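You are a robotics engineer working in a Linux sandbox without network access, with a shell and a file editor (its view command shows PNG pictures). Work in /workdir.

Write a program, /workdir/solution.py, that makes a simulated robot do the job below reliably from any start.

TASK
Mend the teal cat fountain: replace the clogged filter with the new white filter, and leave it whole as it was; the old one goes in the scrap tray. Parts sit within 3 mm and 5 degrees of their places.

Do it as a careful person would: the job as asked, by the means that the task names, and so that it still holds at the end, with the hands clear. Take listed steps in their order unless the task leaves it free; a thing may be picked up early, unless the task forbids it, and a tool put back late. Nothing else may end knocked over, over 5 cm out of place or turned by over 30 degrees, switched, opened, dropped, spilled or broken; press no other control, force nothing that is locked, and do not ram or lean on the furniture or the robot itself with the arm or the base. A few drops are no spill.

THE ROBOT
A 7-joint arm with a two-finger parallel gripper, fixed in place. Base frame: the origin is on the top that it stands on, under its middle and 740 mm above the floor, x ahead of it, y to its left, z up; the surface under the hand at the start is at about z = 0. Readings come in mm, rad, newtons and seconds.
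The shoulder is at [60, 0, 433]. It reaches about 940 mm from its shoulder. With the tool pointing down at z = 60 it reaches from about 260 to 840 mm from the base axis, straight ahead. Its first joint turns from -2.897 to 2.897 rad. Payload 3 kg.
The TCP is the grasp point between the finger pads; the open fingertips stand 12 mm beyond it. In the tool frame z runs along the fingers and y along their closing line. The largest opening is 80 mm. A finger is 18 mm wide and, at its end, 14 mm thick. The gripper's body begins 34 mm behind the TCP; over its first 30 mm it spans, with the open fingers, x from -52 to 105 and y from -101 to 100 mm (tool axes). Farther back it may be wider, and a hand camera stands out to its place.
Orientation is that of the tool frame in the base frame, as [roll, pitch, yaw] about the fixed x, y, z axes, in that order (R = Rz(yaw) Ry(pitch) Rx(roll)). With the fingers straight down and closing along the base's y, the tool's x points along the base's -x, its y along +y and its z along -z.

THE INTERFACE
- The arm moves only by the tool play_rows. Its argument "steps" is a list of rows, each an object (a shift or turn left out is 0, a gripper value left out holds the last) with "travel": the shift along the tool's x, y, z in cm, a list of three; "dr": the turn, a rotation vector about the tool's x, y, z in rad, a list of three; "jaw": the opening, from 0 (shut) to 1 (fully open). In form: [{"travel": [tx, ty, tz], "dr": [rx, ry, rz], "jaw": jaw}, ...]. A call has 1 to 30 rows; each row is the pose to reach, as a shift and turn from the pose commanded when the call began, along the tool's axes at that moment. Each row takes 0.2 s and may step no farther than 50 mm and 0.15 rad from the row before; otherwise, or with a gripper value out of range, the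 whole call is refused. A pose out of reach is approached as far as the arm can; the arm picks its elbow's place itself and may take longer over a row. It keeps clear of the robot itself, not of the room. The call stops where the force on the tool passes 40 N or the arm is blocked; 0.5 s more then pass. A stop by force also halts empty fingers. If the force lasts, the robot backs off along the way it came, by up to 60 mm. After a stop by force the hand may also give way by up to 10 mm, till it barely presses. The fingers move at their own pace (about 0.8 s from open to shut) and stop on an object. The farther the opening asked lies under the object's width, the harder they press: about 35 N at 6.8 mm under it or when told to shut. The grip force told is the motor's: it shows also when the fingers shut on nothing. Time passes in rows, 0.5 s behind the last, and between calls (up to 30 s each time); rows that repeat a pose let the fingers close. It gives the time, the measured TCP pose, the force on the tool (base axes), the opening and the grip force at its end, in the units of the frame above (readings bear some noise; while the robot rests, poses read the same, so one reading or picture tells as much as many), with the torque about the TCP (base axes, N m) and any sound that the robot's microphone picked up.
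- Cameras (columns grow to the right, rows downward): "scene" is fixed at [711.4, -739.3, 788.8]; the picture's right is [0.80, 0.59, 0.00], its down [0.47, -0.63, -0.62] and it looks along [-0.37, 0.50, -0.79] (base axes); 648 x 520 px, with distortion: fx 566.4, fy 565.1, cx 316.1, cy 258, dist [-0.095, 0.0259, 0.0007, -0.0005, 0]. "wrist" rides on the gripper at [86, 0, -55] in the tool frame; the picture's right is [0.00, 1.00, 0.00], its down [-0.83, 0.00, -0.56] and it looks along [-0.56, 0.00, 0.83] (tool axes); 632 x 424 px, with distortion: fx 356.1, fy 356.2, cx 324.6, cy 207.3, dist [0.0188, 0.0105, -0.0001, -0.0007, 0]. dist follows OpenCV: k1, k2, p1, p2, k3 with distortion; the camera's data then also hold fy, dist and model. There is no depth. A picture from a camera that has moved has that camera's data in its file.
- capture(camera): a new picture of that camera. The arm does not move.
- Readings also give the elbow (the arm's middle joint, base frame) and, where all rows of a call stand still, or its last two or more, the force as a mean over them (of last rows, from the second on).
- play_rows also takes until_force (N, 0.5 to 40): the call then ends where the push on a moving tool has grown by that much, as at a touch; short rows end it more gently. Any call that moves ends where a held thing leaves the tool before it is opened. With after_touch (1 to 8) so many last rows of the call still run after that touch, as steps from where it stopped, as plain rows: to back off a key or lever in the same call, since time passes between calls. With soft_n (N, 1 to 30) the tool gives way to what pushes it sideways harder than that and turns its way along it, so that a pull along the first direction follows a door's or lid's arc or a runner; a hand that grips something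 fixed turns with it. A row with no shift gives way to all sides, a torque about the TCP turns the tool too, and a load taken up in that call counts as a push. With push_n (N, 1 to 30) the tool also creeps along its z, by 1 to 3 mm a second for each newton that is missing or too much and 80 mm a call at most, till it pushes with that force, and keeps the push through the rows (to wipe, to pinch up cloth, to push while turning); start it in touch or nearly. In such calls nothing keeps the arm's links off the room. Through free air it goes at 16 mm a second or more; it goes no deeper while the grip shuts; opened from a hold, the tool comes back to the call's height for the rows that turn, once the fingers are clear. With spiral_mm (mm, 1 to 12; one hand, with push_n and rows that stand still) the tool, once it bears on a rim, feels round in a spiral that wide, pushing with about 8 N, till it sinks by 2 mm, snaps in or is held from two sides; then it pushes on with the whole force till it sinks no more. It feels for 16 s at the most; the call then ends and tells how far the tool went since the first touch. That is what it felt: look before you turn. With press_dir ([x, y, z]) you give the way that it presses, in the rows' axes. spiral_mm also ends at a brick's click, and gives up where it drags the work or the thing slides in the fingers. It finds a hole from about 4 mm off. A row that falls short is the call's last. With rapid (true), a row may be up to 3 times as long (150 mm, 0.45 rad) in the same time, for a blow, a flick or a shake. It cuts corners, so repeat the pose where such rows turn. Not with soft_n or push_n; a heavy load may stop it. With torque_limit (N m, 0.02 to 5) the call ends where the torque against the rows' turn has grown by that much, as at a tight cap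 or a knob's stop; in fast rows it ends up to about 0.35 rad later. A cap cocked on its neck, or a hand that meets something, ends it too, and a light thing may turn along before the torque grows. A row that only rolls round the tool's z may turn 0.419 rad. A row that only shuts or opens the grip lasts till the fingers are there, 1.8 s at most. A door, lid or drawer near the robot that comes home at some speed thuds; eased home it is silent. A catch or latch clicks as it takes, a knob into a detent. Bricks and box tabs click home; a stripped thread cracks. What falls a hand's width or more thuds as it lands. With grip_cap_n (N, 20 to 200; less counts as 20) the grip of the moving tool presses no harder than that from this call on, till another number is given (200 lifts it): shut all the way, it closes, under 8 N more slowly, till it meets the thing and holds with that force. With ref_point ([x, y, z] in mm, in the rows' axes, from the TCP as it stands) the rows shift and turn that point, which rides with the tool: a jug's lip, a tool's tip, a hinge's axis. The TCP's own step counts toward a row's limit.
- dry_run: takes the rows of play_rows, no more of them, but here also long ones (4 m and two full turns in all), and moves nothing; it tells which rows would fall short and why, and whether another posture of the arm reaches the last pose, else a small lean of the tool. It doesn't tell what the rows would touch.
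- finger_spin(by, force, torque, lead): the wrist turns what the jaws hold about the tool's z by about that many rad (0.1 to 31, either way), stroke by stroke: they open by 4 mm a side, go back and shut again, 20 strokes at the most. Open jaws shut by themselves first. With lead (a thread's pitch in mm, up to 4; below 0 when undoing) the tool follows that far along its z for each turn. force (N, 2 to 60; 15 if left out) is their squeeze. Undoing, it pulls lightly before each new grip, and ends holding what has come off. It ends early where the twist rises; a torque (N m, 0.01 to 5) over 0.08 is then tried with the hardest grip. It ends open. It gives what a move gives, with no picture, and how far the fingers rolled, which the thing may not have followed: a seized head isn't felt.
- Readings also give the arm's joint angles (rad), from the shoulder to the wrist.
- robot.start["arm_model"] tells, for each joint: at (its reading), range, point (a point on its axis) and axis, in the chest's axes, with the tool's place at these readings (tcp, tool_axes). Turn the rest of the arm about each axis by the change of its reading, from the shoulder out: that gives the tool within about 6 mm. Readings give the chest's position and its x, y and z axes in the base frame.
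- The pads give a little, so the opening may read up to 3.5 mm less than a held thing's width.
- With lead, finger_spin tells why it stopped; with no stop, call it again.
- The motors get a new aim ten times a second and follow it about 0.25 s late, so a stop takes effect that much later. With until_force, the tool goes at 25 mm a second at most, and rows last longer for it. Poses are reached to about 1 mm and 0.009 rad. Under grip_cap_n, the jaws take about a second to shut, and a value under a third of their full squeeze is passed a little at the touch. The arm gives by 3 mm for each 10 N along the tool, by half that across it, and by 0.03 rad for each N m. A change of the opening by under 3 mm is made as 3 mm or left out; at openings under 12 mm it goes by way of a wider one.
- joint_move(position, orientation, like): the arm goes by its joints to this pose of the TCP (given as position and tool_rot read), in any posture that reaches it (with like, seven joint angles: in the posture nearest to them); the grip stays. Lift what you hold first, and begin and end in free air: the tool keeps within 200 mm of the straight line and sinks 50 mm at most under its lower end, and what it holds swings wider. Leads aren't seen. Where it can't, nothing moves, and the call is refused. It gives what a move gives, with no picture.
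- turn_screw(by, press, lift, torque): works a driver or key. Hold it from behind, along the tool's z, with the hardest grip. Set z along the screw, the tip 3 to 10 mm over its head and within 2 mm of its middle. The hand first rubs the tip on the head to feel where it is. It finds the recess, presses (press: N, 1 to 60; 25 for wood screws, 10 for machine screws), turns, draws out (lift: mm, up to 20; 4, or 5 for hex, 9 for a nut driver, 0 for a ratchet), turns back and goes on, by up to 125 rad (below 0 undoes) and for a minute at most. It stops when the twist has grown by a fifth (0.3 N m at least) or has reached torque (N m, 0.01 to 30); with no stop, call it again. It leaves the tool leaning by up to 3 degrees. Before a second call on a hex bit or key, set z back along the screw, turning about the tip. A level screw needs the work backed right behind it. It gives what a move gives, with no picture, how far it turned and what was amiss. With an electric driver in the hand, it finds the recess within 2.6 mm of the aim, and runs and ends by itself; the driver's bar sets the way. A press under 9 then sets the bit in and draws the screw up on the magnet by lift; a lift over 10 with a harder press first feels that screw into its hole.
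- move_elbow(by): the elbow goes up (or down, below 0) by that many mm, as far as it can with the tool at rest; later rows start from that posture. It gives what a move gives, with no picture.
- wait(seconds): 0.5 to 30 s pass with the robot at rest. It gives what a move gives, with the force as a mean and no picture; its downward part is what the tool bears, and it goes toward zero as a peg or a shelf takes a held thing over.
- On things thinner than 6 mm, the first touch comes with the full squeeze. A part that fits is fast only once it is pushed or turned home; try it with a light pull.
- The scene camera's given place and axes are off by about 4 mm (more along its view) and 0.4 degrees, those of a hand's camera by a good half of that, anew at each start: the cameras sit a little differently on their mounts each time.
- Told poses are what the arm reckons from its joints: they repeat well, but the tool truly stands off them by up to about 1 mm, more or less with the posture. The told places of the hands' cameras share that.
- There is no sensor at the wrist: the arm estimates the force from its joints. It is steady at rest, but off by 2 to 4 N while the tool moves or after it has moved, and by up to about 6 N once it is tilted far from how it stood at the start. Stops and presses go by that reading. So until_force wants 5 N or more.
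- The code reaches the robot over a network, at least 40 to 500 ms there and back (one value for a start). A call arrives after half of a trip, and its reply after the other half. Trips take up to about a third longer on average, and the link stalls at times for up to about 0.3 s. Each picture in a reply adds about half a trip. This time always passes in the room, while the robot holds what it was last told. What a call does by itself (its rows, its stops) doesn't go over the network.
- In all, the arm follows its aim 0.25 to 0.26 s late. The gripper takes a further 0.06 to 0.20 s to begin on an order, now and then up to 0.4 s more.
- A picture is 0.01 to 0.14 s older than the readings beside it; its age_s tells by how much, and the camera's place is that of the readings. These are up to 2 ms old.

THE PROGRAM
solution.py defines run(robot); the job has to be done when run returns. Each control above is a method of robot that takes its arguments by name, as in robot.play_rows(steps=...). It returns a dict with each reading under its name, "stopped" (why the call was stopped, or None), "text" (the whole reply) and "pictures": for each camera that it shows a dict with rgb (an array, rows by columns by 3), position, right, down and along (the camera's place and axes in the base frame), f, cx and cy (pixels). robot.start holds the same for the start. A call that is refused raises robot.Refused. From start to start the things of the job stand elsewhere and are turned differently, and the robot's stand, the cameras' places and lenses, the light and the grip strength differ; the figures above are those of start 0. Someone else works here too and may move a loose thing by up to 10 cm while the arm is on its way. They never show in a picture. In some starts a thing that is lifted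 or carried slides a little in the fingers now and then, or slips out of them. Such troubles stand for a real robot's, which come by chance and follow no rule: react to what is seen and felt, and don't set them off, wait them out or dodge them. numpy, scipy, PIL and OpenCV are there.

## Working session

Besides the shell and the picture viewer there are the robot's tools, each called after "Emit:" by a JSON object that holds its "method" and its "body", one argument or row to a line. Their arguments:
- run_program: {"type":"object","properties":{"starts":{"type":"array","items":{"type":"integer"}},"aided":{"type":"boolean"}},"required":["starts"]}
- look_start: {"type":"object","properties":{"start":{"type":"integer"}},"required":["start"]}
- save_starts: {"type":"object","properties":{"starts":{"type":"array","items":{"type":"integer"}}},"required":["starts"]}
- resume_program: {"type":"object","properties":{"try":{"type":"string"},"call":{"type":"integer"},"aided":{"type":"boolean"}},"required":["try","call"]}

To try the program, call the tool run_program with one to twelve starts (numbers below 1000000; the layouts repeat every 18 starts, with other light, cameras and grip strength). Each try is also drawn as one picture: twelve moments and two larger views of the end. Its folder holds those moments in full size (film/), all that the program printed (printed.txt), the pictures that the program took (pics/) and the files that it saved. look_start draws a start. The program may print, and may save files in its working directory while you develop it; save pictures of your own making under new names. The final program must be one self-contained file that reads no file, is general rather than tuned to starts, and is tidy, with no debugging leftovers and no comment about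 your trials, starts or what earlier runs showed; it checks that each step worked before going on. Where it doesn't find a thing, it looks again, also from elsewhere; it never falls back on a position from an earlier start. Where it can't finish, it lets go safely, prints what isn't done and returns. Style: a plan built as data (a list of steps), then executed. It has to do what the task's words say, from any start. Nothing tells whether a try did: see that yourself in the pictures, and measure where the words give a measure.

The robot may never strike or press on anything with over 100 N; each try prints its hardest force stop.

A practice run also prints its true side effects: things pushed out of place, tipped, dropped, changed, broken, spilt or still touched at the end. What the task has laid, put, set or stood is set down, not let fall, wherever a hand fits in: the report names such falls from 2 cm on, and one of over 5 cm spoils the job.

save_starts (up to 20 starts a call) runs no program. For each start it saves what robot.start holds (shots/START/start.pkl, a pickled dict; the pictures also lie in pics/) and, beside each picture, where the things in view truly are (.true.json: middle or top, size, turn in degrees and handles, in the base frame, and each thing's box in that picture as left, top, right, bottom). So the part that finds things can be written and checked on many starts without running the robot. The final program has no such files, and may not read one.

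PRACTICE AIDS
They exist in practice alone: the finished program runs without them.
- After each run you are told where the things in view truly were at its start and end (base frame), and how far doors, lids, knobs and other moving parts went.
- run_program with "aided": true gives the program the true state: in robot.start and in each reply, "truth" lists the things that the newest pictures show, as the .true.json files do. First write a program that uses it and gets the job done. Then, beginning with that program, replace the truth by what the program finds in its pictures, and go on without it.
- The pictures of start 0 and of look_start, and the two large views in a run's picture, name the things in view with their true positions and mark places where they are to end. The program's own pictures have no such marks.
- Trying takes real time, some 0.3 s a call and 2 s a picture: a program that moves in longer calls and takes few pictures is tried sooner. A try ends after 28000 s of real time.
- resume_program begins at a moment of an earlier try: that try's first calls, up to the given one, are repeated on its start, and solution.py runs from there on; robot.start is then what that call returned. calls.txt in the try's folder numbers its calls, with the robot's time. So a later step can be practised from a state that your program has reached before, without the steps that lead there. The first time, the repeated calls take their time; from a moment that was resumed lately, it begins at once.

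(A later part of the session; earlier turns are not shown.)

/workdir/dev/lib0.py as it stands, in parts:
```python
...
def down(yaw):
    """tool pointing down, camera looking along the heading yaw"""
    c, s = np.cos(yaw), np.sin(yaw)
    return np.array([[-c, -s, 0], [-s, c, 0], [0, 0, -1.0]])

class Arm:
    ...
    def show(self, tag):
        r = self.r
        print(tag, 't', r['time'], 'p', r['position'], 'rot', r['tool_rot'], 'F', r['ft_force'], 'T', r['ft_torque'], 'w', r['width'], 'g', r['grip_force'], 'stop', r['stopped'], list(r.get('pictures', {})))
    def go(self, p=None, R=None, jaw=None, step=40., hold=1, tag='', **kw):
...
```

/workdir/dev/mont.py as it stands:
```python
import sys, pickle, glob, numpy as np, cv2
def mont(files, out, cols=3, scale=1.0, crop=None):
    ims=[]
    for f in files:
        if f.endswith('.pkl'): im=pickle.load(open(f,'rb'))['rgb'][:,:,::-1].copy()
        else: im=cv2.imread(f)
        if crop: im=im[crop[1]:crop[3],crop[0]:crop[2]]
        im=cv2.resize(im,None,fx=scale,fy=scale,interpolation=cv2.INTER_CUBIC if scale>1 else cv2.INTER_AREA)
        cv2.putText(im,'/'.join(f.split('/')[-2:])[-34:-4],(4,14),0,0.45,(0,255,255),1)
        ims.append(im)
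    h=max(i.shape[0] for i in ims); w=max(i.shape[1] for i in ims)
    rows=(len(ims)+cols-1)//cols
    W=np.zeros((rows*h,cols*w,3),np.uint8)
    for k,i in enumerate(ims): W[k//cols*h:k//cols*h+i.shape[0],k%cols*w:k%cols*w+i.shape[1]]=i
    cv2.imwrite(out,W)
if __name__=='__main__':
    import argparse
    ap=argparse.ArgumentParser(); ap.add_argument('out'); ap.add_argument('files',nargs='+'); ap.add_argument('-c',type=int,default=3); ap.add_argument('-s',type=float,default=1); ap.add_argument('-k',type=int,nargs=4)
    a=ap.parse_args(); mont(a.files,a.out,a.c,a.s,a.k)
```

```bash
cd /workdir; sed -e 's/rot \[[^]]*\]//; s/ T \[[^]]*\]//; s/stop None \[\]//' runs/003_start5/printed.txt | cut -c1-260 | awk 'NR>24' | grep -v "^ ->.*190\.\].* $" | head -90
```

```text
 ->[ 289.8 -120.2  190. ] t 33.1 p [290.2, -119.9, 190.2]  F [-0.9, -0.9, -0.1] w 75.0 g 0.0 
 ->[423. 129. 138.] t 38.0 p [422.8, 128.5, 137.4]  F [-1.8, 1.3, -0.2] w 80.1 g 0.0 
 ->[423. 129. 138.] t 38.9 p [423.2, 129.7, 138.4]  F [-2.6, 1.1, -0.2] w 80.1 g 0.1 
 ->[423. 129.  93.] t 40.6 p [422.3, 129.0, 92.5]  F [-2.0, 1.6, -0.6] w 80.1 g 0.0 
 ->[423. 129.  93.] t 41.6 p [423.3, 128.4, 93.7]  F [-2.7, 1.4, -1.7] w 80.1 g 0.0 
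grip 0 t 43.3 p [423.8, 128.8, 93.5]  F [-1.1, 1.5, -1.3] w 32.7 g 39.0 
 ->[423. 129.  97.] t 44.6 p [423.2, 129.6, 96.8]  F [-0.9, 2.3, -2.2] w 32.7 g 39.1 
 ->[423. 129. 103.] t 46.0 p [422.8, 128.5, 102.4]  F [-1.4, 2.5, -2.7] w 32.7 g 39.2 
 ->[423. 129. 133.] t 47.5 p [422.9, 128.8, 133.7]  F [-1.5, -0.7, -1.0] w 32.7 g 39.1 
     {'name': 'drinking dish', 'centre': [422.0, 129.0, 125.0], 'size': [129.0, 129.0, 20.0], 'yaw': -3.0, 'tilt': 0, 'foot_top_z': [115.0, 135.0]}
 ->[ 520. -130.   26.] t 52.4 p [518.8, -130.4, 26.9]  F [-1.4, 1.3, -2.4] w 32.7 g 38.7 
 ->[ 520. -130.   12.] t 54.4 p [519.9, -129.8, 18.9]  F [-1.6, 1.1, -1.4] w 32.7 g 38.8 stop stopped in row 6: the force on the tool changed by as much as was asked; the commanded pose now lies on the row's line, as far along as the tool got []
grip 75 t 56.2 p [520.0, -129.8, 18.9]  F [-1.5, 1.2, -1.3] w 75.3 g 0.0 
 ->[ 520. -130.   63.] t 57.5 p [520.3, -129.5, 63.5]  F [-1.4, 1.4, 0.2] w 75.3 g 0.0 
 ->[ 520. -130.   63.] t 58.5 p [519.8, -130.4, 63.1]  F [-2.1, 1.3, -0.3] w 75.3 g 0.1 
     {'name': 'drinking dish', 'centre': [520.0, -129.0, 10.0], 'size': [129.0, 129.0, 20.0], 'yaw': -3.0, 'tilt': 0, 'foot_top_z': [0.0, 20.0]}
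 ->[ 520. -130.  130.] t 59.6 p [518.5, -130.2, 106.3]  F [-1.7, 1.7, 0.3] w 75.3 g 0.1 
 ->[ 520. -130.  130.] t 60.3 p [517.3, -129.3, 117.4]  F [-1.0, 0.6, -1.6] w 75.3 g 0.0 
 ->[ 430. -130.   90.] t 61.8 p [429.4, -129.8, 89.3]  F [-1.4, -0.2, -1.9] w 75.3 g 0.0 
 ->[ 430. -130.   90.] t 62.8 p [430.7, -130.3, 90.6]  F [-2.2, 0.8, -1.9] w 75.3 g 0.0 
 ->[ 430.7 -130.3  190. ] t 64.3 p [430.8, -129.9, 189.8]  F [-2.1, 0.3, 0.2] w 75.3 g 0.1 
 ->[423. 129. 133.] t 68.7 p [423.5, 128.9, 133.3]  F [-2.2, 0.7, -1.5] w 80.1 g 0.0 
 ->[423. 129. 133.] t 69.7 p [422.8, 129.2, 133.4]  F [-1.7, 0.1, -1.8] w 80.1 g 0.1 
 ->[423. 129.  88.] t 71.4 p [422.9, 129.3, 87.8]  F [-2.2, 0.8, 0.3] w 80.1 g 0.0 
 ->[423. 129.  88.] t 72.3 p [422.8, 129.1, 87.8]  F [-1.9, 1.4, 0.8] w 80.1 g 0.1 
grip 0 t 74.3 p [423.5, 128.8, 87.8]  F [-2.1, -0.1, 0.6] w 13.2 g 39.2 
 ->[423. 129.  92.] t 75.8 p [423.1, 129.5, 92.4]  F [-1.4, 1.2, -1.1] w 13.2 g 39.3 
 ->[423. 129.  98.] t 77.0 p [423.2, 129.0, 98.3]  F [-0.7, 1.7, 0.7] w 13.2 g 38.7 
 ->[423. 129. 128.] t 78.6 p [422.5, 128.9, 127.5]  F [-2.9, 1.8, -2.1] w 13.2 g 39.1 
     {'name': 'riser pipe', 'centre': [422.0, 129.0, 117.0], 'size': [35.0, 35.0, 62.0], 'yaw': -3.0, 'tilt': 0, 'foot_top_z': [86.0, 148.0]}
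 ->[ 680. -130.   49.] t 82.2 p [504.4, 44.5, 157.2]  F [-1.8, 0.0, -0.8] w 13.2 g 38.9 
 ->[ 680. -130.   35.] t 84.6 p [527.1, 20.0, 137.9]  F [-0.6, 0.3, 0.3] w 13.2 g 38.9 
grip 75 t 86.3 p [527.0, 20.3, 138.0]  F [-0.2, -0.3, 0.0] w 74.7 g 0.1 
 ->[ 680. -130.   86.] t 87.2 p [534.0, 11.7, 135.0]  F [-2.4, 0.8, -0.5] w 74.7 g 0.0 
 ->[ 680. -130.   86.] t 88.0 p [540.7, 3.6, 131.4]  F [-2.9, 2.2, -0.8] w 74.7 g 0.1 
     {'name': 'riser pipe', 'centre': [576.0, 102.0, 13.0], 'size': [35.0, 35.0, 62.0], 'yaw': -37.0, 'tilt': 101, 'foot_top_z': [-16.0, 41.0]}
 ->[ 680. -130.  130.] t 88.9 p [546.4, -2.9, 129.9]  F [-1.2, 3.2, -2.0] w 74.7 g 0.0 
 ->[ 680. -130.  130.] t 89.8 p [553.1, -11.3, 128.8]  F [-3.2, 1.7, -0.6] w 74.7 g 0.0 
 ->[ 590. -130.   90.] t 90.7 p [558.0, -31.0, 121.6]  F [-1.1, 2.3, -1.1] w 74.7 g 0.1 
 ->[ 590. -130.   90.] t 91.5 p [560.0, -42.3, 117.1]  F [-0.6, 0.9, -1.0] w 74.7 g 0.0 
 ->[560.  -42.3 190. ] t 92.4 p [558.8, -41.7, 122.9]  F [-1.9, 0.0, 0.4] w 74.7 g 0.0 
 ->[423. 129.  85.] t 96.8 p [423.2, 128.3, 86.1]  F [-0.6, 0.4, 0.2] w 79.5 g 0.0 
 ->[423. 129.  85.] t 97.8 p [422.9, 129.4, 84.4]  F [-1.2, 0.0, 0.2] w 79.5 g 0.1 
 ->[423. 129.  40.] t 99.5 p [423.7, 128.7, 40.4]  F [-1.4, 2.8, -1.1] w 79.5 g 0.1 
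 ->[423. 129.  40.] t 100.4 p [422.5, 128.9, 39.2]  F [-0.2, 2.4, -0.9] w 79.5 g 0.1 
grip 0 t 102.1 p [422.6, 128.9, 39.3]  F [-0.4, 2.3, -0.7] w 55.8 g 38.7 
 ->[423. 129.  44.] t 103.6 p [423.2, 128.8, 43.9]  F [-1.4, 0.7, -1.0] w 55.8 g 38.9 
 ->[423. 129.  50.] t 105.0 p [422.9, 128.9, 50.3]  F [-0.5, 1.7, -1.5] w 55.8 g 38.5 
 ->[423. 129.  80.] t 106.5 p [423.0, 129.3, 80.1]  F [-1.4, 2.6, -1.7] w 55.8 g 38.3 
     {'name': 'pump cover', 'centre': [424.0, 129.0, 68.0], 'size': [56.0, 56.0, 39.0], 'yaw': -3.0, 'tilt': 0, 'foot_top_z': [48.0, 87.0]}
 ->[ 300. -200.   41.] t 112.5 p [299.5, -200.2, 41.1]  F [-2.4, -1.0, -0.9] w 55.8 g 38.7 
 ->[ 300. -200.   27.] t 114.5 p [300.4, -200.0, 32.2]  F [-0.8, 1.0, 1.2] w 55.8 g 38.8 stop stopped in row 7: the force on the tool changed by as much as was asked; the commanded pose now lies on the row's line, as far along as the tool got []
grip 75 t 116.1 p [300.4, -200.0, 32.2]  F [-0.2, 1.3, 0.3] w 75.0 g 0.1 
 ->[ 300. -200.   78.] t 117.4 p [299.3, -200.1, 78.2]  F [-1.8, 0.4, -1.1] w 75.0 g 0.0 
 ->[ 300. -200.   78.] t 118.4 p [300.2, -200.0, 77.7]  F [-1.8, -1.1, -0.5] w 75.0 g 0.0 
     {'name': 'pump cover', 'centre': [301.0, -200.0, 20.0], 'size': [56.0, 56.0, 39.0], 'yaw': -4.0, 'tilt': 0, 'foot_top_z': [0.0, 39.0]}
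 ->[ 300. -200.  130.] t 119.8 p [300.2, -199.9, 130.1]  F [-2.2, 0.4, -1.8] w 75.0 g 0.0 
 ->[ 300. -200.  130.] t 120.8 p [300.3, -200.0, 130.1]  F [-2.4, 0.5, -1.1] w 75.0 g 0.1 
 ->[ 300.3 -200.   190. ] t 122.2 p [299.5, -199.1, 190.2]  F [-1.2, 0.8, -0.8] w 75.0 g 0.1 
 ->[423. 129.  81.] t 127.2 p [422.9, 128.9, 80.7]  F [-0.5, 0.6, -1.1] w 79.8 g 0.2 
 ->[423. 129.  81.] t 128.2 p [423.0, 129.1, 80.8]  F [-0.6, 0.6, -0.9] w 79.8 g 0.1 
 ->[423. 129.  36.] t 129.7 p [423.5, 128.5, 36.6]  F [-2.5, 0.8, -0.1] w 79.8 g 0.0 
 ->[423. 129.  36.] t 130.7 p [422.9, 130.2, 36.0]  F [-2.7, 1.1, -0.5] w 79.8 g 0.0 
grip 0 t 132.9 p [423.0, 129.8, 35.7]  F [-3.0, 1.0, -0.2] w 45.3 g 39.1 
 ->[423. 129.  40.] t 134.3 p [422.6, 128.5, 40.1]  F [-2.2, 1.2, -1.6] w 45.3 g 38.8 
 ->[423. 129.  46.] t 135.5 p [423.2, 129.5, 46.2]  F [-1.7, 1.4, -0.8] w 45.3 g 38.3 
 ->[423. 129.  76.] t 137.1 p [423.1, 128.8, 76.1]  F [-0.1, -0.2, -1.3] w 45.3 g 38.8 
     {'name': 'clogged filter', 'centre': [423.0, 129.0, 64.0], 'size': [45.0, 45.0, 32.0], 'yaw': -3.0, 'tilt': 0, 'foot_top_z': [47.0, 80.0]}
 ->[776. 119.  41.] t 140.4 p [465.7, 127.7, 177.5]  F [-2.5, 1.4, -0.1] w 45.3 g 38.7 
 ->[776. 119.  27.] t 142.2 p [484.8, 126.4, 166.2]  F [-2.8, 0.9, -0.1] w 45.3 g 39.2 
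grip 75 t 143.8 p [484.8, 126.4, 166.2]  F [-2.9, 0.9, 0.1] w 75.3 g 0.0 
 ->[776. 119.  78.] t 144.7 p [493.1, 125.9, 162.3]  F [-2.2, 0.8, -1.4] w 75.3 g 0.0 
 ->[776. 119.  78.] t 145.5 p [503.5, 125.0, 157.2]  F [-1.3, 1.0, -0.1] w 75.3 g 0.1 
     {'name': 'clogged filter', 'centre': [479.0, 127.0, 23.0], 'size': [45.0, 45.0, 32.0], 'yaw': -4.0, 'tilt': 0, 'foot_top_z': [7.0, 39.0]}
 ->[776. 119. 130.] t 146.3 p [511.7, 124.3, 154.9]  F [-3.3, 2.4, -1.5] w 75.3 g 0.0 
 ->[776. 119. 130.] t 147.1 p [519.7, 124.1, 153.4]  F [-2.9, -0.1, -1.6] w 75.3 g 0.0 
 ->[519.7 124.1 190. ] t 148.1 p [518.8, 124.3, 155.7]  F [-2.1, 0.3, -1.7] w 75.3 g 0.0 
 ->[423. 129. 100.] t 151.9 p [422.8, 129.1, 99.8]  F [0.3, 0.2, -0.2] w 80.1 g 0.1 
 ->[423. 129. 100.] t 152.9 p [422.8, 129.0, 99.7]  F [-0.1, 0.4, -0.2] w 80.1 g 0.0 
 ->[423. 129.  60.] t 154.0 p [422.9, 129.5, 60.0]  F [-2.0, 0.4, -1.2] w 80.1 g 0.0 
 ->[423. 129.  60.] t 155.0 p [423.1, 129.6, 60.3]  F [-2.1, 0.3, -1.2] w 80.1 g 0.0 
 ->[423. 129. 120.] t 156.3 p [423.0, 127.9, 120.4]  F [-2.5, 0.7, -1.0] w 80.1 g 0.1 
 ->[423. 129. 120.] t 157.2 p [423.1, 129.5, 119.7]  F [-1.4, 1.7, 0.3] w 80.1 g 0.1 
 ->[343. 129. 110.] t 158.6 p [342.5, 129.1, 109.7]  F [-0.9, 1.6, -0.8] w 80.1 g 0.1 
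 ->[343. 129. 110.] t 159.6 p [342.7, 128.8, 110.0]  F [-0.7, 1.9, -0.6] w 80.1 g 0.1 
```

View /workdir/runs/003_start5/film.png

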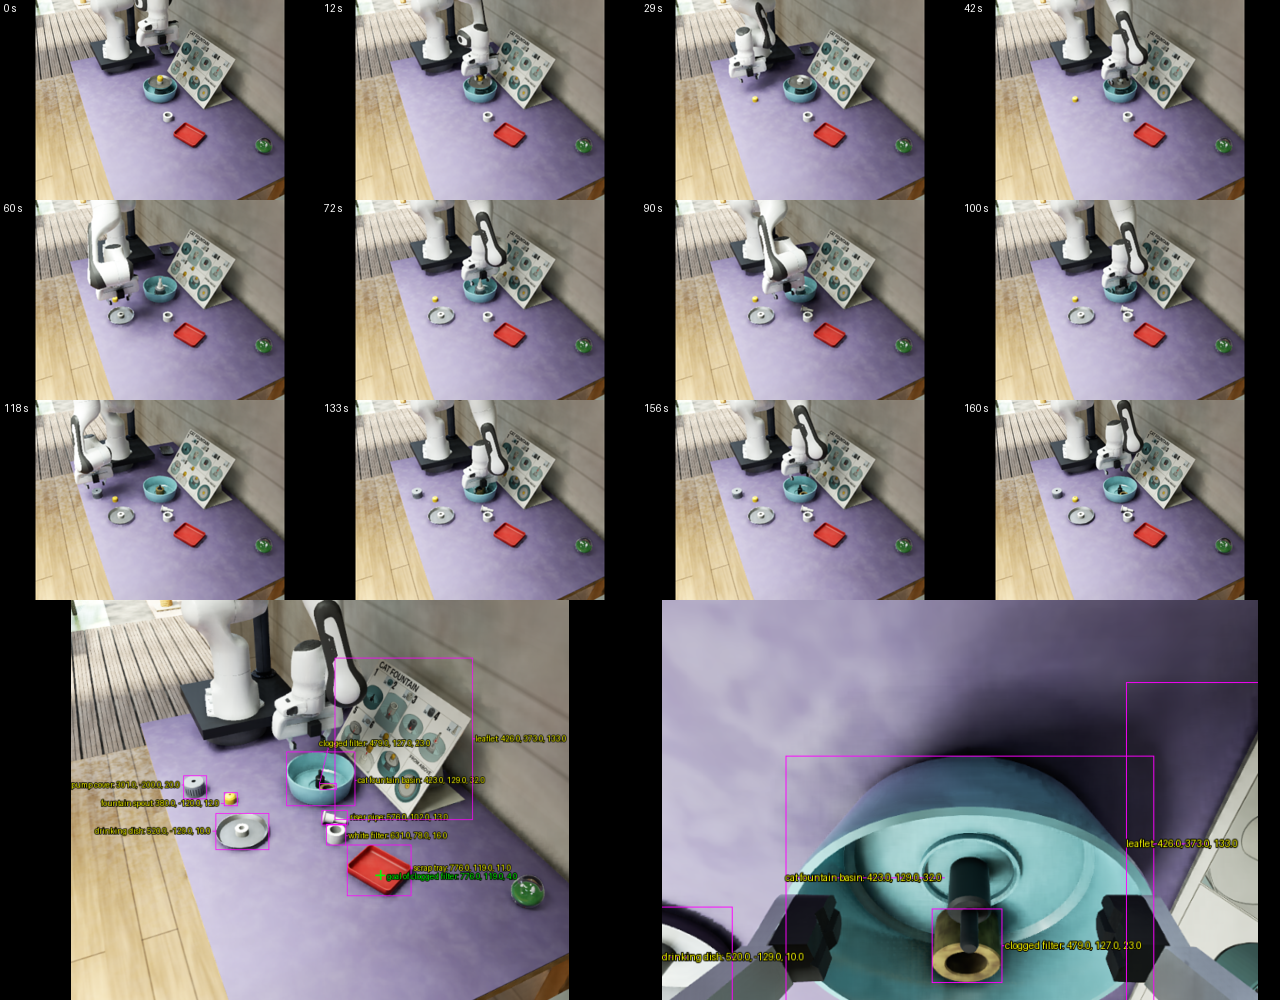

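```bash
cd /workdir; cat > dev/e3.py <<'EOF'
def run(robot):
    a = Arm(robot)
    R = down(0.)
    print(a.r['text'])
    for p in ([423, 129, 190], [680, -130, 190], [680, -130, 190], [423, 129, 190], [776, 119, 190], [776, 119, 190]):
        rows = [dict(travel=list(a.R.T @ (np.array(p) - a.p) / 10))]
        d = robot.dry_run(steps=rows); print('DRY', d)
        a.go(p, R); print(a.r['text'].split('grip_force')[1])
EOF
cat dev/lib0.py dev/e3.py > solution.py; grep -n "680\. -130\.  190\|776. 119. 190" runs/003_start5/printed.txt; sed -n 60,75p runs/003_start5/calls.txt
```

```text
62: ->[ 680. -130.  190.] t 80.8 p [456.4, 94.0, 188.6] rot [3.142, 0.007, -3.14] F [-0.4, 0.9, -0.9] T [-0.08, 0.04, 0.24] w 13.2 g 38.7 stop None []
108: ->[776. 119. 190.] t 139.5 p [444.4, 128.3, 189.2] rot [-3.141, 0.002, 3.135] F [-0.9, 0.8, -1.2] T [-0.1, -0.16, 0.21] w 45.3 g 38.4 stop None []
60 58.5 s capture
61 59.6 s play_rows
62 60.3 s play_rows
63 60.4 s capture
64 61.8 s play_rows
65 62.8 s play_rows
66 62.9 s capture
67 64.3 s play_rows
68 66.5 s play_rows
69 67.4 s play_rows
70 67.5 s capture
71 68.7 s play_rows
72 69.7 s play_rows
73 69.8 s capture
74 71.4 s play_rows
75 72.3 s play_rows
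```

Emit:
{"method": "run_program", "body": {
  "starts": [5]
}}

```text
start 5: the program ran to its end; ended at 12 s after 12 calls; force stops 0; side effects: none; picture: runs/004_start5/film.png
truly, at the start (base frame, mm): cat fountain basin middle [423.0, 129.0, 32.0], turned -3.0 degrees; white filter middle [631.0, 78.0, 16.0], turned -102.0 degrees; drinking dish middle [423.0, 129.0, 85.0], turned -3.0 degrees; pump cover middle [423.0, 129.0, 27.0], turned -3.0 degrees; riser pipe middle [423.0, 129.0, 78.0], turned -3.0 degrees; fountain spout middle [423.0, 129.0, 109.0], turned -3.0 degrees; scrap top [776.0, 119.0, 4.0], turned 26.0 degrees; leaflet middle [426.0, 373.0, 133.0], turned 2.0 degrees; scrap tray middle [776.0, 119.0, 11.0], turned 26.0 degrees
truly, at the end (base frame, mm): cat fountain basin middle [423.0, 129.0, 32.0], turned -3.0 degrees; white filter middle [631.0, 78.0, 16.0], turned -102.0 degrees; drinking dish middle [423.0, 129.0, 85.0], turned -3.0 degrees; pump cover middle [423.0, 129.0, 27.0], turned -3.0 degrees; fountain spout middle [423.0, 129.0, 109.0], turned -3.0 degrees; scrap top [776.0, 119.0, 4.0], turned 26.0 degrees; scrap tray middle [776.0, 119.0, 11.0], turned 26.0 degrees; paperweight middle [980.0, 380.0, 31.0], turned 12.0 degrees; leaflet middle [426.0, 373.0, 133.0], turned 2.0 degrees
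: 'every row is in reach', 'every row is in reach': '', 'pictures': {}}
 ->[ 680. -130.  190.] t 4.5 p [680.0, -131.4, 188.7] rot [-3.141, 0.0, -3.142] F [-0.8, 0.9, -1.0] T [-0.11, -0.13, 0.09] w 80.1 g 0.1 stop None []
: 0.1
joint angles: [-0.178, 0.593, -0.033, 1.888, 0.03, 0.66, -0.229]
elbow: [301.0, -46.1, 648.9]
joints allow a turn about the tool's z of: [2.793, -4.014]
chest position: [0.1, -0.1, 433.1]
chest axes: [[1.0, -0.0001, 0.0], [0.0001, 1.0, 0.0], [0.0, 0.0, 1.0]]
DRY {'stopped': None, 'text': 'every row is in reach', 'every row is in reach': '', 'pictures': {}}
 ->[ 680. -130.  190.] t 5.6 p [679.5, -129.3, 190.4] rot [-3.141, 0.0, -3.142] F [-0.7, 0.8, -1.3] T [-0.14, -0.26, -0.12] w 80.1 g 0.0 stop None []
: 0.0
joint angles: [-0.175, 0.59, -0.033, 1.892, 0.03, 0.66, -0.225]
elbow: [300.1, -45.1, 649.8]
joints allow a turn about the tool's z of: [2.793, -4.014]
chest position: [0.1, -0.1, 433.1]
chest axes: [[1.0, 0.0, 0.0], [0.0, 1.0, 0.0], [0.0, 0.0, 1.0]]
DRY {'stopped': None, 'text': 'every row is in reach', 'every row is in reach': '', 'pictures': {}}
 ->[423. 129. 190.] t 8.4 p [422.9, 129.1, 191.0] rot [-3.141, 0.002, -3.14] F [-1.4, 0.0, -2.1] T [0.1, -0.24, 0.13] w 80.1 g 0.1 stop None []
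: 0.1
joint angles: [0.232, 0.079, 0.101, 2.77, -0.031, 0.291, 0.363]
elbow: [161.9, 33.1, 741.9]
joints allow a turn about the tool's z of: [1.745, -4.712]
chest position: [0.1, -0.1, 433.1]
chest axes: [[1.0, 0.0001, 0.0], [-0.0001, 1.0, 0.0], [0.0, 0.0, 1.0]]
DRY {'stopped': None, 'text': 'every row is in reach', 'every row is in reach': '', 'pictures': {}}
 ->[776. 119. 190.] t 11.1 p [776.6, 118.0, 188.4] rot [-3.141, 0.0, -3.142] F [-1.5, 0.8, -0.4] T [-0.11, -0.14, 0.1] w 80.1 g 0.2 stop None []
: 0.2
joint angles: [0.133, 0.848, 0.04, 1.424, -0.04, 0.871, 0.185]
elbow: [348.9, 41.9, 580.0]
joints allow a turn about the tool's z of: [2.269, -4.189]
chest position: [0.1, -0.1, 433.1]
chest axes: [[1.0, 0.0, 0.0], [0.0, 1.0, 0.0], [0.0, 0.0, 1.0]]
DRY {'stopped': None, 'text': 'every row is in reach', 'every row is in reach': '', 'pictures': {}}
 ->[776. 119. 190.] t 12.1 p [776.1, 119.3, 189.9] rot [-3.141, 0.0, -3.142] F [-1.0, 0.8, -2.2] T [-0.01, 0.0, -0.03] w 80.1 g 0.2 stop None []
: 0.2
joint angles: [0.133, 0.845, 0.04, 1.428, -0.04, 0.871, 0.187]
elbow: [348.0, 42.1, 581.0]
joints allow a turn about the tool's z of: [2.269, -4.189]
chest position: [0.1, -0.1, 433.1]
chest axes: [[1.0, 0.0, 0.0], [0.0, 1.0, 0.0], [0.0, 0.0, 1.0]]
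```

```bash
cd /workdir; grep -n " 79\.\| 80\.\| 78\." runs/003_start5/calls.txt; cat > dev/e3.py <<'EOF'
def run(robot):
    a = Arm(robot)
    R = down(0.)
    print(a.r['text'])
    for p in ([680, -130, 190],):
        rows = [dict(travel=list(a.R.T @ (np.array(p) - a.p) / 10))]
        d = robot.dry_run(steps=rows); print('DRY', d)
        a.go(p, R); print(a.r['text']); print({k:v for k,v in a.r.items() if k not in ('text','truth')})
EOF
cat dev/lib0.py dev/e3.py > solution.py
```

```text
81:81 78.6 s play_rows
82:82 78.6 s capture
83:83 79.9 s play_rows
84:84 80.8 s play_rows
85:85 80.9 s capture
```

Emit:
{"method": "resume_program", "body": {
  "try": "003_start5",
  "call": 83
}}

```text
start 5: the program ran to its end; ended at 81 s after 2 calls; force stops 0; side effects: cf riser is still touched; picture: runs/005_start5/film.png
truly, at the start (base frame, mm): cat fountain basin middle [423.0, 129.0, 32.0], turned -3.0 degrees; white filter middle [631.0, 78.0, 16.0], turned -102.0 degrees; drinking dish middle [423.0, 129.0, 85.0], turned -3.0 degrees; pump cover middle [423.0, 129.0, 27.0], turned -3.0 degrees; riser pipe middle [423.0, 129.0, 78.0], turned -3.0 degrees; fountain spout middle [423.0, 129.0, 109.0], turned -3.0 degrees; scrap top [776.0, 119.0, 4.0], turned 26.0 degrees; leaflet middle [426.0, 373.0, 133.0], turned 2.0 degrees; scrap tray middle [776.0, 119.0, 11.0], turned 26.0 degrees
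truly, at the end (base frame, mm): cat fountain basin middle [423.0, 129.0, 32.0], turned -3.0 degrees; white filter middle [631.0, 78.0, 16.0], turned -102.0 degrees; drinking dish middle [520.0, -129.0, 10.0], turned -3.0 degrees; pump cover middle [423.0, 129.0, 27.0], turned -3.0 degrees; riser pipe middle [456.0, 94.0, 179.0], turned -3.0 degrees; fountain spout middle [380.0, -120.0, 12.0], turned -3.0 degrees; scrap top [776.0, 119.0, 4.0], turned 26.0 degrees; leaflet middle [426.0, 373.0, 133.0], turned 2.0 degrees; scrap tray middle [776.0, 119.0, 11.0], turned 26.0 degrees
time: 79.9
position: [423.1, 129.5, 190.8]
tool_rot: [-3.138, 0.002, -3.141]
ft_force: [-0.8, 1.2, -1.0]
ft_torque: [0.05, -0.12, -0.04]
width: 13.2
grip_force: 38.7
joint angles: [-0.087, 0.478, 0.552, 2.206, 2.669, -0.571, -2.323]
elbow: [271.1, 24.8, 680.9]
joints allow a turn about the tool's z of: [4.538, -1.396]
chest position: [0.1, -0.1, 433.1]
chest axes: [[1.0, 0.0, 0.0], [0.0, 1.0, 0.0], [0.0, 0.0, 1.0]]
DRY {'stopped': None, 'text': 'would fall short: row 1 (row 1: joint 5, 6 at its end (1 is at the shoulder); short by 309.0 mm and 0.017 rad; another posture of the arm reaches the last pose)', 'would fall short': 'row 1 (row 1: joint 5, 6 at its end (1 is at the shoulder); short by 309.0 mm and 0.017 rad; another posture of the arm reaches the last pose)', 'pictures': {}}
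 ->[ 680. -130.  190.] t 80.9 p [456.5, 93.8, 189.0] rot [3.141, 0.007, -3.14] F [-1.0, 0.1, -2.2] T [-0.06, 0.01, 0.22] w 13.2 g 38.9 stop None []
time: 80.9
position: [456.5, 93.8, 189.0]
tool_rot: [3.141, 0.007, -3.14]
ft_force: [-1.0, 0.1, -2.2]
ft_torque: [-0.06, 0.01, 0.22]
width: 13.2
grip_force: 38.9
joint angles: [-0.012, 0.492, 0.319, 2.108, 2.862, -0.572, -2.637]
elbow: [279.1, 23.2, 674.0]
out of reach, approached as far as the arm can: row 2 (row 2: joint 5, 6 at its end (1 is at the shoulder); short by 25.0 mm and 0.0 rad)
joints allow a turn about the tool's z of: [4.712, -1.047]
chest position: [0.1, -0.1, 433.1]
chest axes: [[1.0, -0.0001, 0.0], [0.0001, 1.0, 0.0], [0.0, 0.0, 1.0]]
{'stopped': None, 'time': 80.9, 'position': [456.5, 93.8, 189.0], 'tool_rot': [3.141, 0.007, -3.14], 'ft_force': [-1.0, 0.1, -2.2], 'ft_torque': [-0.06, 0.01, 0.22], 'width': 13.2, 'grip_force': 38.9, 'joint angles': [-0.012, 0.492, 0.319, 2.108, 2.862, -0.572, -2.637], 'elbow': [279.1, 23.2, 674.0], 'out of reach, approached as far as the arm can': 'row 2 (row 2: joint 5, 6 at its end (1 is at the shoulder); short by 25.0 mm and 0.0 rad)', "joints allow a turn about the tool's z of": [4.712, -1.047], 'chest position': [0.1, -0.1, 433.1], 'chest axes': [[1.0, -0.0001, 0.0], [0.0001, 1.0, 0.0], [0.0, 0.0, 1.0]], 'pictures': {}}
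```

```bash
cd /workdir; cat >> dev/lib0.py <<'EOF'

class Chain:
    def __init__(self, start):
        m = start['arm_model']
        A = np.array(start['chest axes']).T; o = np.array(start['chest position'])
        self.at = np.array(m['at']); self.range = np.array(m['range'])
        self.pts = np.array(m['point']) @ A.T + o; self.axes = np.array(m['axis']) @ A.T
        self.axes /= np.linalg.norm(self.axes, axis=1)[:, None]
        self.tcp = A @ np.array(m['tcp']) + o
        self.tool = Rot.from_matrix(A @ np.array(m['tool_axes']).T).as_matrix()
    def fk(self, q):
        R, t = np.eye(3), np.zeros(3); pts, axes = [], []
        for p, a, d in zip(self.pts, self.axes, np.array(q) - self.at):
            pts.append(R @ p + t); axes.append(R @ a)
            Q = Rot.from_rotvec(a * d).as_matrix()
            t = t + R @ (p - Q @ p); R = R @ Q
        return R @ self.tcp + t, R @ self.tool, np.array(pts), np.array(axes)
    def upright(self, p, R):
        from scipy.optimize import least_squares
        b = np.arctan2(p[1], p[0]); yaw = np.arctan2(-R[1, 0], -R[0, 0])
        j7 = (b - yaw + 0.785 + np.pi) % (2 * np.pi) - np.pi - 0.785
        def full(x): return np.array([b, x[0], 0, x[1], 0, np.pi - x[0] - x[1], j7])
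        s = least_squares(lambda x: self.fk(full(x))[0] - p, [0.3, 2.2])
        return full(s.x), np.linalg.norm(s.fun)
EOF
python3 - <<'EOF'
import sys; sys.path.insert(0,'dev')
from lib0 import *
st=pickle.load(open('shots/5/start.pkl','rb'))
ch=Chain(st)
print(ch.fk([-0.087, 0.478, 0.552, 2.206, 2.669, -0.571, -2.323])[:2])
print(ch.fk([0.133, 0.845, 0.04, 1.428, -0.04, 0.871, 0.187])[:2])
np.set_printoptions(precision=2,suppress=True,linewidth=200)
for r in (280,320,350,400,450,500,550,600,700,800,850):
    print(r,[ (z,)+tuple(np.round(ch.upright(np.array([r,0,z]),down(0))[0][[1,3,5]],2).tolist()) for z in (15,40,110,190,260)])
EOF
cat > dev/e3.py <<'EOF'
def run(robot):
    a = Arm(robot); ch = Chain(robot.start)
    a.show = lambda tag: print(tag, a.r['time'], a.r['position'], a.r['tool_rot'], a.r['joint angles'], a.r['stopped'], [k for k in a.r if 'reach' in k])
    for r in (350, 440, 520):
        xy = r * np.array([np.cos(-0.4), np.sin(-0.4)]); R = down(-0.4)
        q, e = ch.upright(np.array([*xy, 220]), R)
        a.r = robot.joint_move(position=[*xy, 220], orientation=list(Rot.from_matrix(R).as_euler('xyz')), like=list(q)); a.show('JM %s' % np.round(q, 2))
        if r == 350: print(a.r['text'])
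        for z in (150, 100, 60, 30, 30, 30, 60, 100, 150, 220):
            a.go([*xy, z], R)
EOF
cat dev/lib0.py dev/e3.py > solution.py
```

```text
(array([423.39494228, 129.96957818, 190.99840586]), array([[-0.99999541, -0.00137363,  0.00269999],
       [-0.00138496,  0.99999022, -0.00419914],
       [-0.0026942 , -0.00420286, -0.99998754]]))
(array([775.62398434, 118.67708547, 189.35322172]), array([[-9.99998258e-01,  1.11473596e-03, -1.49688032e-03],
       [ 1.11607124e-03,  9.99998980e-01, -8.91499505e-04],
       [ 1.49588501e-03, -8.93168577e-04, -9.99998482e-01]]))
280 [(15, 0.85, 2.93, -0.63), (40, 0.73, 2.99, -0.58), (110, 0.32, 3.15, -0.33), (190, -0.32, 3.27, 0.19), (260, -0.84, 3.27, 0.71)]
320 [(15, 0.78, 2.85, -0.49), (40, 0.67, 2.91, -0.44), (110, 0.31, 3.05, -0.22), (190, -0.19, 3.15, 0.19), (260, -0.6, 3.15, 0.59)]
350 [(15, 0.75, 2.79, -0.4), (40, 0.65, 2.85, -0.35), (110, 0.31, 2.97, -0.14), (190, -0.12, 3.06, 0.2), (260, -0.46, 3.06, 0.54)]
400 [(15, 0.73, 2.68, -0.26), (40, 0.63, 2.73, -0.21), (110, 0.34, 2.84, -0.04), (190, -0.01, 2.91, 0.24), (260, -0.29, 2.91, 0.52)]
450 [(15, 0.73, 2.55, -0.14), (40, 0.64, 2.59, -0.09), (110, 0.39, 2.69, 0.06), (190, 0.09, 2.75, 0.3), (260, -0.14, 2.76, 0.53)]
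500 [(15, 0.75, 2.41, -0.02), (40, 0.67, 2.45, 0.02), (110, 0.44, 2.54, 0.16), (190, 0.19, 2.6, 0.36), (260, -0.01, 2.6, 0.55)]
550 [(15, 0.79, 2.25, 0.1), (40, 0.72, 2.29, 0.13), (110, 0.51, 2.38, 0.25), (190, 0.29, 2.43, 0.42), (260, 0.11, 2.43, 0.6)]
600 [(15, 0.85, 2.09, 0.21), (40, 0.78, 2.12, 0.24), (110, 0.59, 2.21, 0.35), (190, 0.39, 2.26, 0.5), (260, 0.23, 2.26, 0.65)]
700 [(15, 1.01, 1.69, 0.45), (40, 0.94, 1.73, 0.47), (110, 0.78, 1.81, 0.55), (190, 0.61, 1.86, 0.67), (260, 0.48, 1.86, 0.8)]
800 [(15, 1.29, 1.09, 0.76), (40, 1.22, 1.15, 0.77), (110, 1.05, 1.27, 0.82), (190, 0.89, 1.34, 0.91), (260, 0.78, 1.34, 1.02)]
850 [(15, 1.61, 0.47, 1.07), (40, 1.57, 0.47, 1.1), (110, 1.32, 0.77, 1.06), (190, 1.13, 0.9, 1.11), (260, 1.03, 0.9, 1.21)]
```

Emit:
{"method": "run_program", "body": {
  "starts": [5],
  "aided": true
}}

```text
start 5: the program ran to its end; ended at 40 s after 33 calls; force stops 0; side effects: none; picture: runs/006_start5/film.png
truly, at the start (base frame, mm): cat fountain basin middle [423.0, 129.0, 32.0], turned -3.0 degrees; white filter middle [631.0, 78.0, 16.0], turned -102.0 degrees; drinking dish middle [423.0, 129.0, 85.0], turned -3.0 degrees; pump cover middle [423.0, 129.0, 27.0], turned -3.0 degrees; riser pipe middle [423.0, 129.0, 78.0], turned -3.0 degrees; fountain spout middle [423.0, 129.0, 109.0], turned -3.0 degrees; scrap top [776.0, 119.0, 4.0], turned 26.0 degrees; leaflet middle [426.0, 373.0, 133.0], turned 2.0 degrees; scrap tray middle [776.0, 119.0, 11.0], turned 26.0 degrees
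truly, at the end (base frame, mm): cat fountain basin middle [423.0, 129.0, 32.0], turned -3.0 degrees; white filter middle [631.0, 78.0, 16.0], turned -102.0 degrees; drinking dish middle [423.0, 129.0, 85.0], turned -3.0 degrees; pump cover middle [423.0, 129.0, 27.0], turned -3.0 degrees; fountain spout middle [423.0, 129.0, 109.0], turned -3.0 degrees; scrap top [776.0, 119.0, 4.0], turned 26.0 degrees
3, 2.641, 0.056, -0.072, -0.105] None []
 ->[ 405.3 -171.3   30. ] 21.7 [405.3, -171.8, 29.9] [-3.14, -0.003, 2.744] [-0.454, 0.674, 0.005, 2.585, 0.054, -0.115, -0.105] None []
 ->[ 405.3 -171.3   30. ] 22.6 [405.2, -171.8, 29.8] [-3.14, -0.003, 2.744] [-0.456, 0.675, 0.005, 2.585, 0.054, -0.117, -0.105] None []
 ->[ 405.3 -171.3   30. ] 23.6 [404.9, -170.4, 30.1] [3.138, 0.005, 2.737] [-0.468, 0.675, 0.017, 2.59, 0.054, -0.129, -0.103] None []
 ->[ 405.3 -171.3   60. ] 24.6 [404.9, -171.5, 60.0] [3.138, 0.0, 2.736] [-0.464, 0.565, 0.012, 2.637, 0.054, -0.061, -0.103] None []
 ->[ 405.3 -171.3  100. ] 25.8 [406.1, -171.2, 100.4] [-3.136, -0.002, 2.746] [-0.426, 0.417, -0.017, 2.691, 0.052, 0.035, -0.099] None []
 ->[ 405.3 -171.3  150. ] 26.9 [404.8, -171.6, 149.4] [3.138, 0.0, 2.745] [-0.429, 0.232, -0.023, 2.745, 0.052, 0.166, -0.106] None []
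 ->[ 405.3 -171.3  220. ] 28.1 [406.1, -171.6, 220.7] [-3.137, 0.004, 2.737] [-0.403, -0.024, -0.059, 2.773, -0.017, 0.389, -0.04] None []
JM [-0.4   0.15  0.    2.52  0.    0.47  0.  ] 29.3 [479.7, -202.9, 219.9] [3.138, -0.002, 2.746] [-0.4, 0.157, -0.049, 2.515, 0.023, 0.471, -0.073] None []
 ->[ 479.  -202.5  150. ] 30.5 [478.3, -202.0, 150.3] [-3.136, 0.001, 2.737] [-0.436, 0.353, -0.012, 2.496, -0.005, 0.291, -0.038] None []
 ->[ 479.  -202.5  100. ] 31.7 [478.9, -203.3, 99.7] [3.138, 0.0, 2.744] [-0.456, 0.508, 0.003, 2.449, 0.005, 0.187, -0.059] None []
 ->[ 479.  -202.5   60. ] 32.6 [479.0, -202.4, 60.4] [3.138, 0.0, 2.744] [-0.454, 0.628, 0.003, 2.402, 0.007, 0.112, -0.059] None []
 ->[ 479.  -202.5   30. ] 33.6 [479.3, -202.4, 29.5] [-3.136, 0.0, 2.735] [-0.435, 0.726, -0.009, 2.354, 0.009, 0.063, -0.045] None []
 ->[ 479.  -202.5   30. ] 34.6 [478.2, -202.3, 30.5] [3.138, 0.0, 2.744] [-0.454, 0.721, 0.003, 2.358, 0.005, 0.061, -0.059] None []
 ->[ 479.  -202.5   30. ] 35.5 [479.4, -202.2, 29.4] [-3.136, 0.0, 2.744] [-0.436, 0.726, -0.009, 2.354, 0.005, 0.063, -0.051] None []
 ->[ 479.  -202.5   60. ] 36.5 [478.8, -202.6, 60.4] [3.138, 0.0, 2.735] [-0.454, 0.63, 0.003, 2.402, 0.01, 0.112, -0.054] None []
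 ->[ 479.  -202.5  100. ] 37.5 [478.9, -202.7, 100.1] [3.138, 0.0, 2.743] [-0.454, 0.506, 0.003, 2.45, 0.007, 0.185, -0.059] None []
 ->[ 479.  -202.5  150. ] 38.7 [479.2, -202.0, 149.7] [-3.137, 0.0, 2.744] [-0.431, 0.356, -0.016, 2.492, -0.002, 0.293, -0.045] None []
 ->[ 479.  -202.5  220. ] 39.9 [479.0, -202.9, 220.1] [-3.137, 0.0, 2.744] [-0.428, 0.155, -0.023, 2.517, -0.005, 0.469, -0.047] None []
```

```bash
cd /workdir; head -30 runs/006_start5/printed.txt | cut -c1-200
```

```text
JM [-0.4  -0.26  0.    3.05  0.    0.35  0.  ] 2.7 [321.7, -136.4, 220.2] [3.14, 0.002, 2.742] [-0.974, -0.3, 0.653, 3.035, 0.497, 0.389, -0.408] None []
time: 2.7
position: [321.7, -136.4, 220.2]
tool_rot: [3.14, 0.002, 2.742]
ft_force: [-1.3, 0.2, -0.4]
ft_torque: [0.06, -0.11, 0.14]
width: 80.1
grip_force: 0.1
joint angles: [-0.974, -0.3, 0.653, 3.035, 0.497, 0.389, -0.408]
elbow: [84.1, 53.8, 753.9]
chest position: [0.1, -0.1, 433.1]
chest axes: [[1.0, 0.0, 0.0], [0.0, 1.0, 0.0], [0.0, 0.0, 1.0]]
 ->[ 322.4 -136.3  150. ] 4.5 [322.6, -136.3, 150.0] [-3.14, -0.002, 2.742] [-1.038, 0.134, 0.353, 2.964, -0.728, 0.072, 0.438] None []
 ->[ 322.4 -136.3  100. ] 5.7 [322.4, -135.7, 99.7] [-3.142, -0.002, 2.74] [-0.553, 0.414, -0.206, 2.742, -1.517, -0.082, 1.175] None []
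 ->[ 322.4 -136.3   60. ] 7.0 [322.8, -136.9, 60.3] [-3.141, -0.002, 2.742] [-0.785, 0.581, 0.028, 2.569, -2.004, 0.017, 1.642] None []
 ->[ 322.4 -136.3   30. ] 8.0 [322.9, -136.0, 30.3] [-3.14, 0.007, 2.74] [-0.946, 0.696, 0.175, 2.513, -2.117, 0.129, 1.709] None []
 ->[ 322.4 -136.3   30. ] 9.0 [321.9, -136.4, 29.4] [-3.14, -0.002, 2.74] [-0.934, 0.698, 0.161, 2.512, -2.098, 0.12, 1.691] None []
 ->[ 322.4 -136.3   30. ] 9.9 [321.8, -136.6, 30.3] [-3.14, -0.002, 2.74] [-0.932, 0.695, 0.159, 2.513, -2.096, 0.119, 1.689] None []
 ->[ 322.4 -136.3   60. ] 10.9 [323.5, -136.6, 60.1] [3.135, 0.0, 2.749] [-0.857, 0.583, 0.084, 2.58, -1.965, 0.042, 1.571] None []
 ->[ 322.4 -136.3  100. ] 11.9 [321.8, -135.7, 99.5] [3.141, -0.002, 2.742] [-0.698, 0.408, -0.075, 2.735, -1.576, -0.03, 1.208] None []
 ->[ 322.4 -136.3  150. ] 13.2 [322.1, -136.5, 149.8] [-3.14, -0.001, 2.74] [-1.075, 0.138, 0.377, 2.96, -0.766, 0.075, 0.466] None []
 ->[ 322.4 -136.3  220. ] 15.4 [322.4, -136.3, 219.9] [3.14, 0.003, 2.74] [-1.016, -0.307, 0.705, 3.03, 0.536, 0.394, -0.431] None []
JM [-0.4  -0.02  0.    2.78  0.    0.39  0.  ] 17.4 [405.4, -171.8, 219.6] [-3.138, -0.002, 2.744] [-0.504, -0.021, 0.044, 2.773, -0.005, 0.393, -0.058] None []
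 ->[ 405.3 -171.3  150. ] 18.6 [405.3, -170.5, 150.7] [3.135, 0.003, 2.744] [-0.44, 0.227, -0.009, 2.749, 0.054, 0.164, -0.105] None []
 ->[ 405.3 -171.3  100. ] 19.7 [405.2, -171.2, 99.5] [-3.14, -0.004, 2.735] [-0.435, 0.419, -0.01, 2.693, 0.058, 0.033, -0.096] None []
 ->[ 405.3 -171.3   60. ] 20.7 [405.2, -171.4, 60.1] [-3.14, 0.005, 2.744] [-0.45, 0.567, 0.003, 2.641, 0.056, -0.072, -0.105] None []
 ->[ 405.3 -171.3   30. ] 21.7 [405.3, -171.8, 29.9] [-3.14, -0.003, 2.744] [-0.454, 0.674, 0.005, 2.585, 0.054, -0.115, -0.105] None []
 ->[ 405.3 -171.3   30. ] 22.6 [405.2, -171.8, 29.8] [-3.14, -0.003, 2.744] [-0.456, 0.675, 0.005, 2.585, 0.054, -0.117, -0.105] None []
 ->[ 405.3 -171.3   30. ] 23.6 [404.9, -170.4, 30.1] [3.138, 0.005, 2.737] [-0.468, 0.675, 0.017, 2.59, 0.054, -0.129, -0.103] None []
 ->[ 405.3 -171.3   60. ] 24.6 [404.9, -171.5, 60.0] [3.138, 0.0, 2.736] [-0.464, 0.565, 0.012, 2.637, 0.054, -0.061, -0.103] None []
```

```bash
cd /workdir; ls runs/003_start5/*.pkl | xargs -n1 basename | tr '\n' ' '; R=runs/003_start5; python3 dev/mont.py pics/a.png $R/*lift_dish.pkl $R/*low_dish.pkl $R/*parked45_dish.pkl $R/*pre45_riser.pkl $R/*_at_riser.pkl $R/*lift_riser.pkl $R/*pre45_cover.pkl $R/*lift_cover.pkl $R/*parked45_cover.pkl $R/*pre45_clog.pkl $R/*lift_clog.pkl $R/*empty60.pkl
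```

```text
000_pre190_spout.pkl 001_pre45_spout.pkl 002_at_spout.pkl 003_held_spout.pkl 004_lift_spout.pkl 005_air_spout.pkl 006_low_spout.pkl 007_set_spout.pkl 008_parked45_spout.pkl 009_parked130_spout.pkl 010_parkedside_spout.pkl 011_pre190_dish.pkl 012_pre45_dish.pkl 013_at_dish.pkl 014_held_dish.pkl 015_lift_dish.pkl 016_air_dish.pkl 017_low_dish.pkl 018_set_dish.pkl 019_parked45_dish.pkl 020_parked130_dish.pkl 021_parkedside_dish.pkl 022_pre190_riser.pkl 023_pre45_riser.pkl 024_at_riser.pkl 025_held_riser.pkl 026_lift_riser.pkl 027_air_riser.pkl 028_low_riser.pkl 029_set_riser.pkl 030_parked45_riser.pkl 031_parked130_riser.pkl 032_parkedside_riser.pkl 033_pre190_cover.pkl 034_pre45_cover.pkl 035_at_cover.pkl 036_held_cover.pkl 037_lift_cover.pkl 038_air_cover.pkl 039_low_cover.pkl 040_set_cover.pkl 041_parked45_cover.pkl 042_parked130_cover.pkl 043_parkedside_cover.pkl 044_pre190_clog.pkl 045_pre45_clog.pkl 046_at_clog.pkl 047_held_clog.pkl 048_lift_clog.pkl 049_air_clog.pkl 050_low_clog.pkl 051_set_clog.pkl 052_parked45_clog.pkl 053_parked130_clog.pkl 054_parkedside_clog.pkl 055_empty190.pkl 056_empty100.pkl 057_empty60.pkl 058_emptyside.pkl 059_scene.pkl 
```

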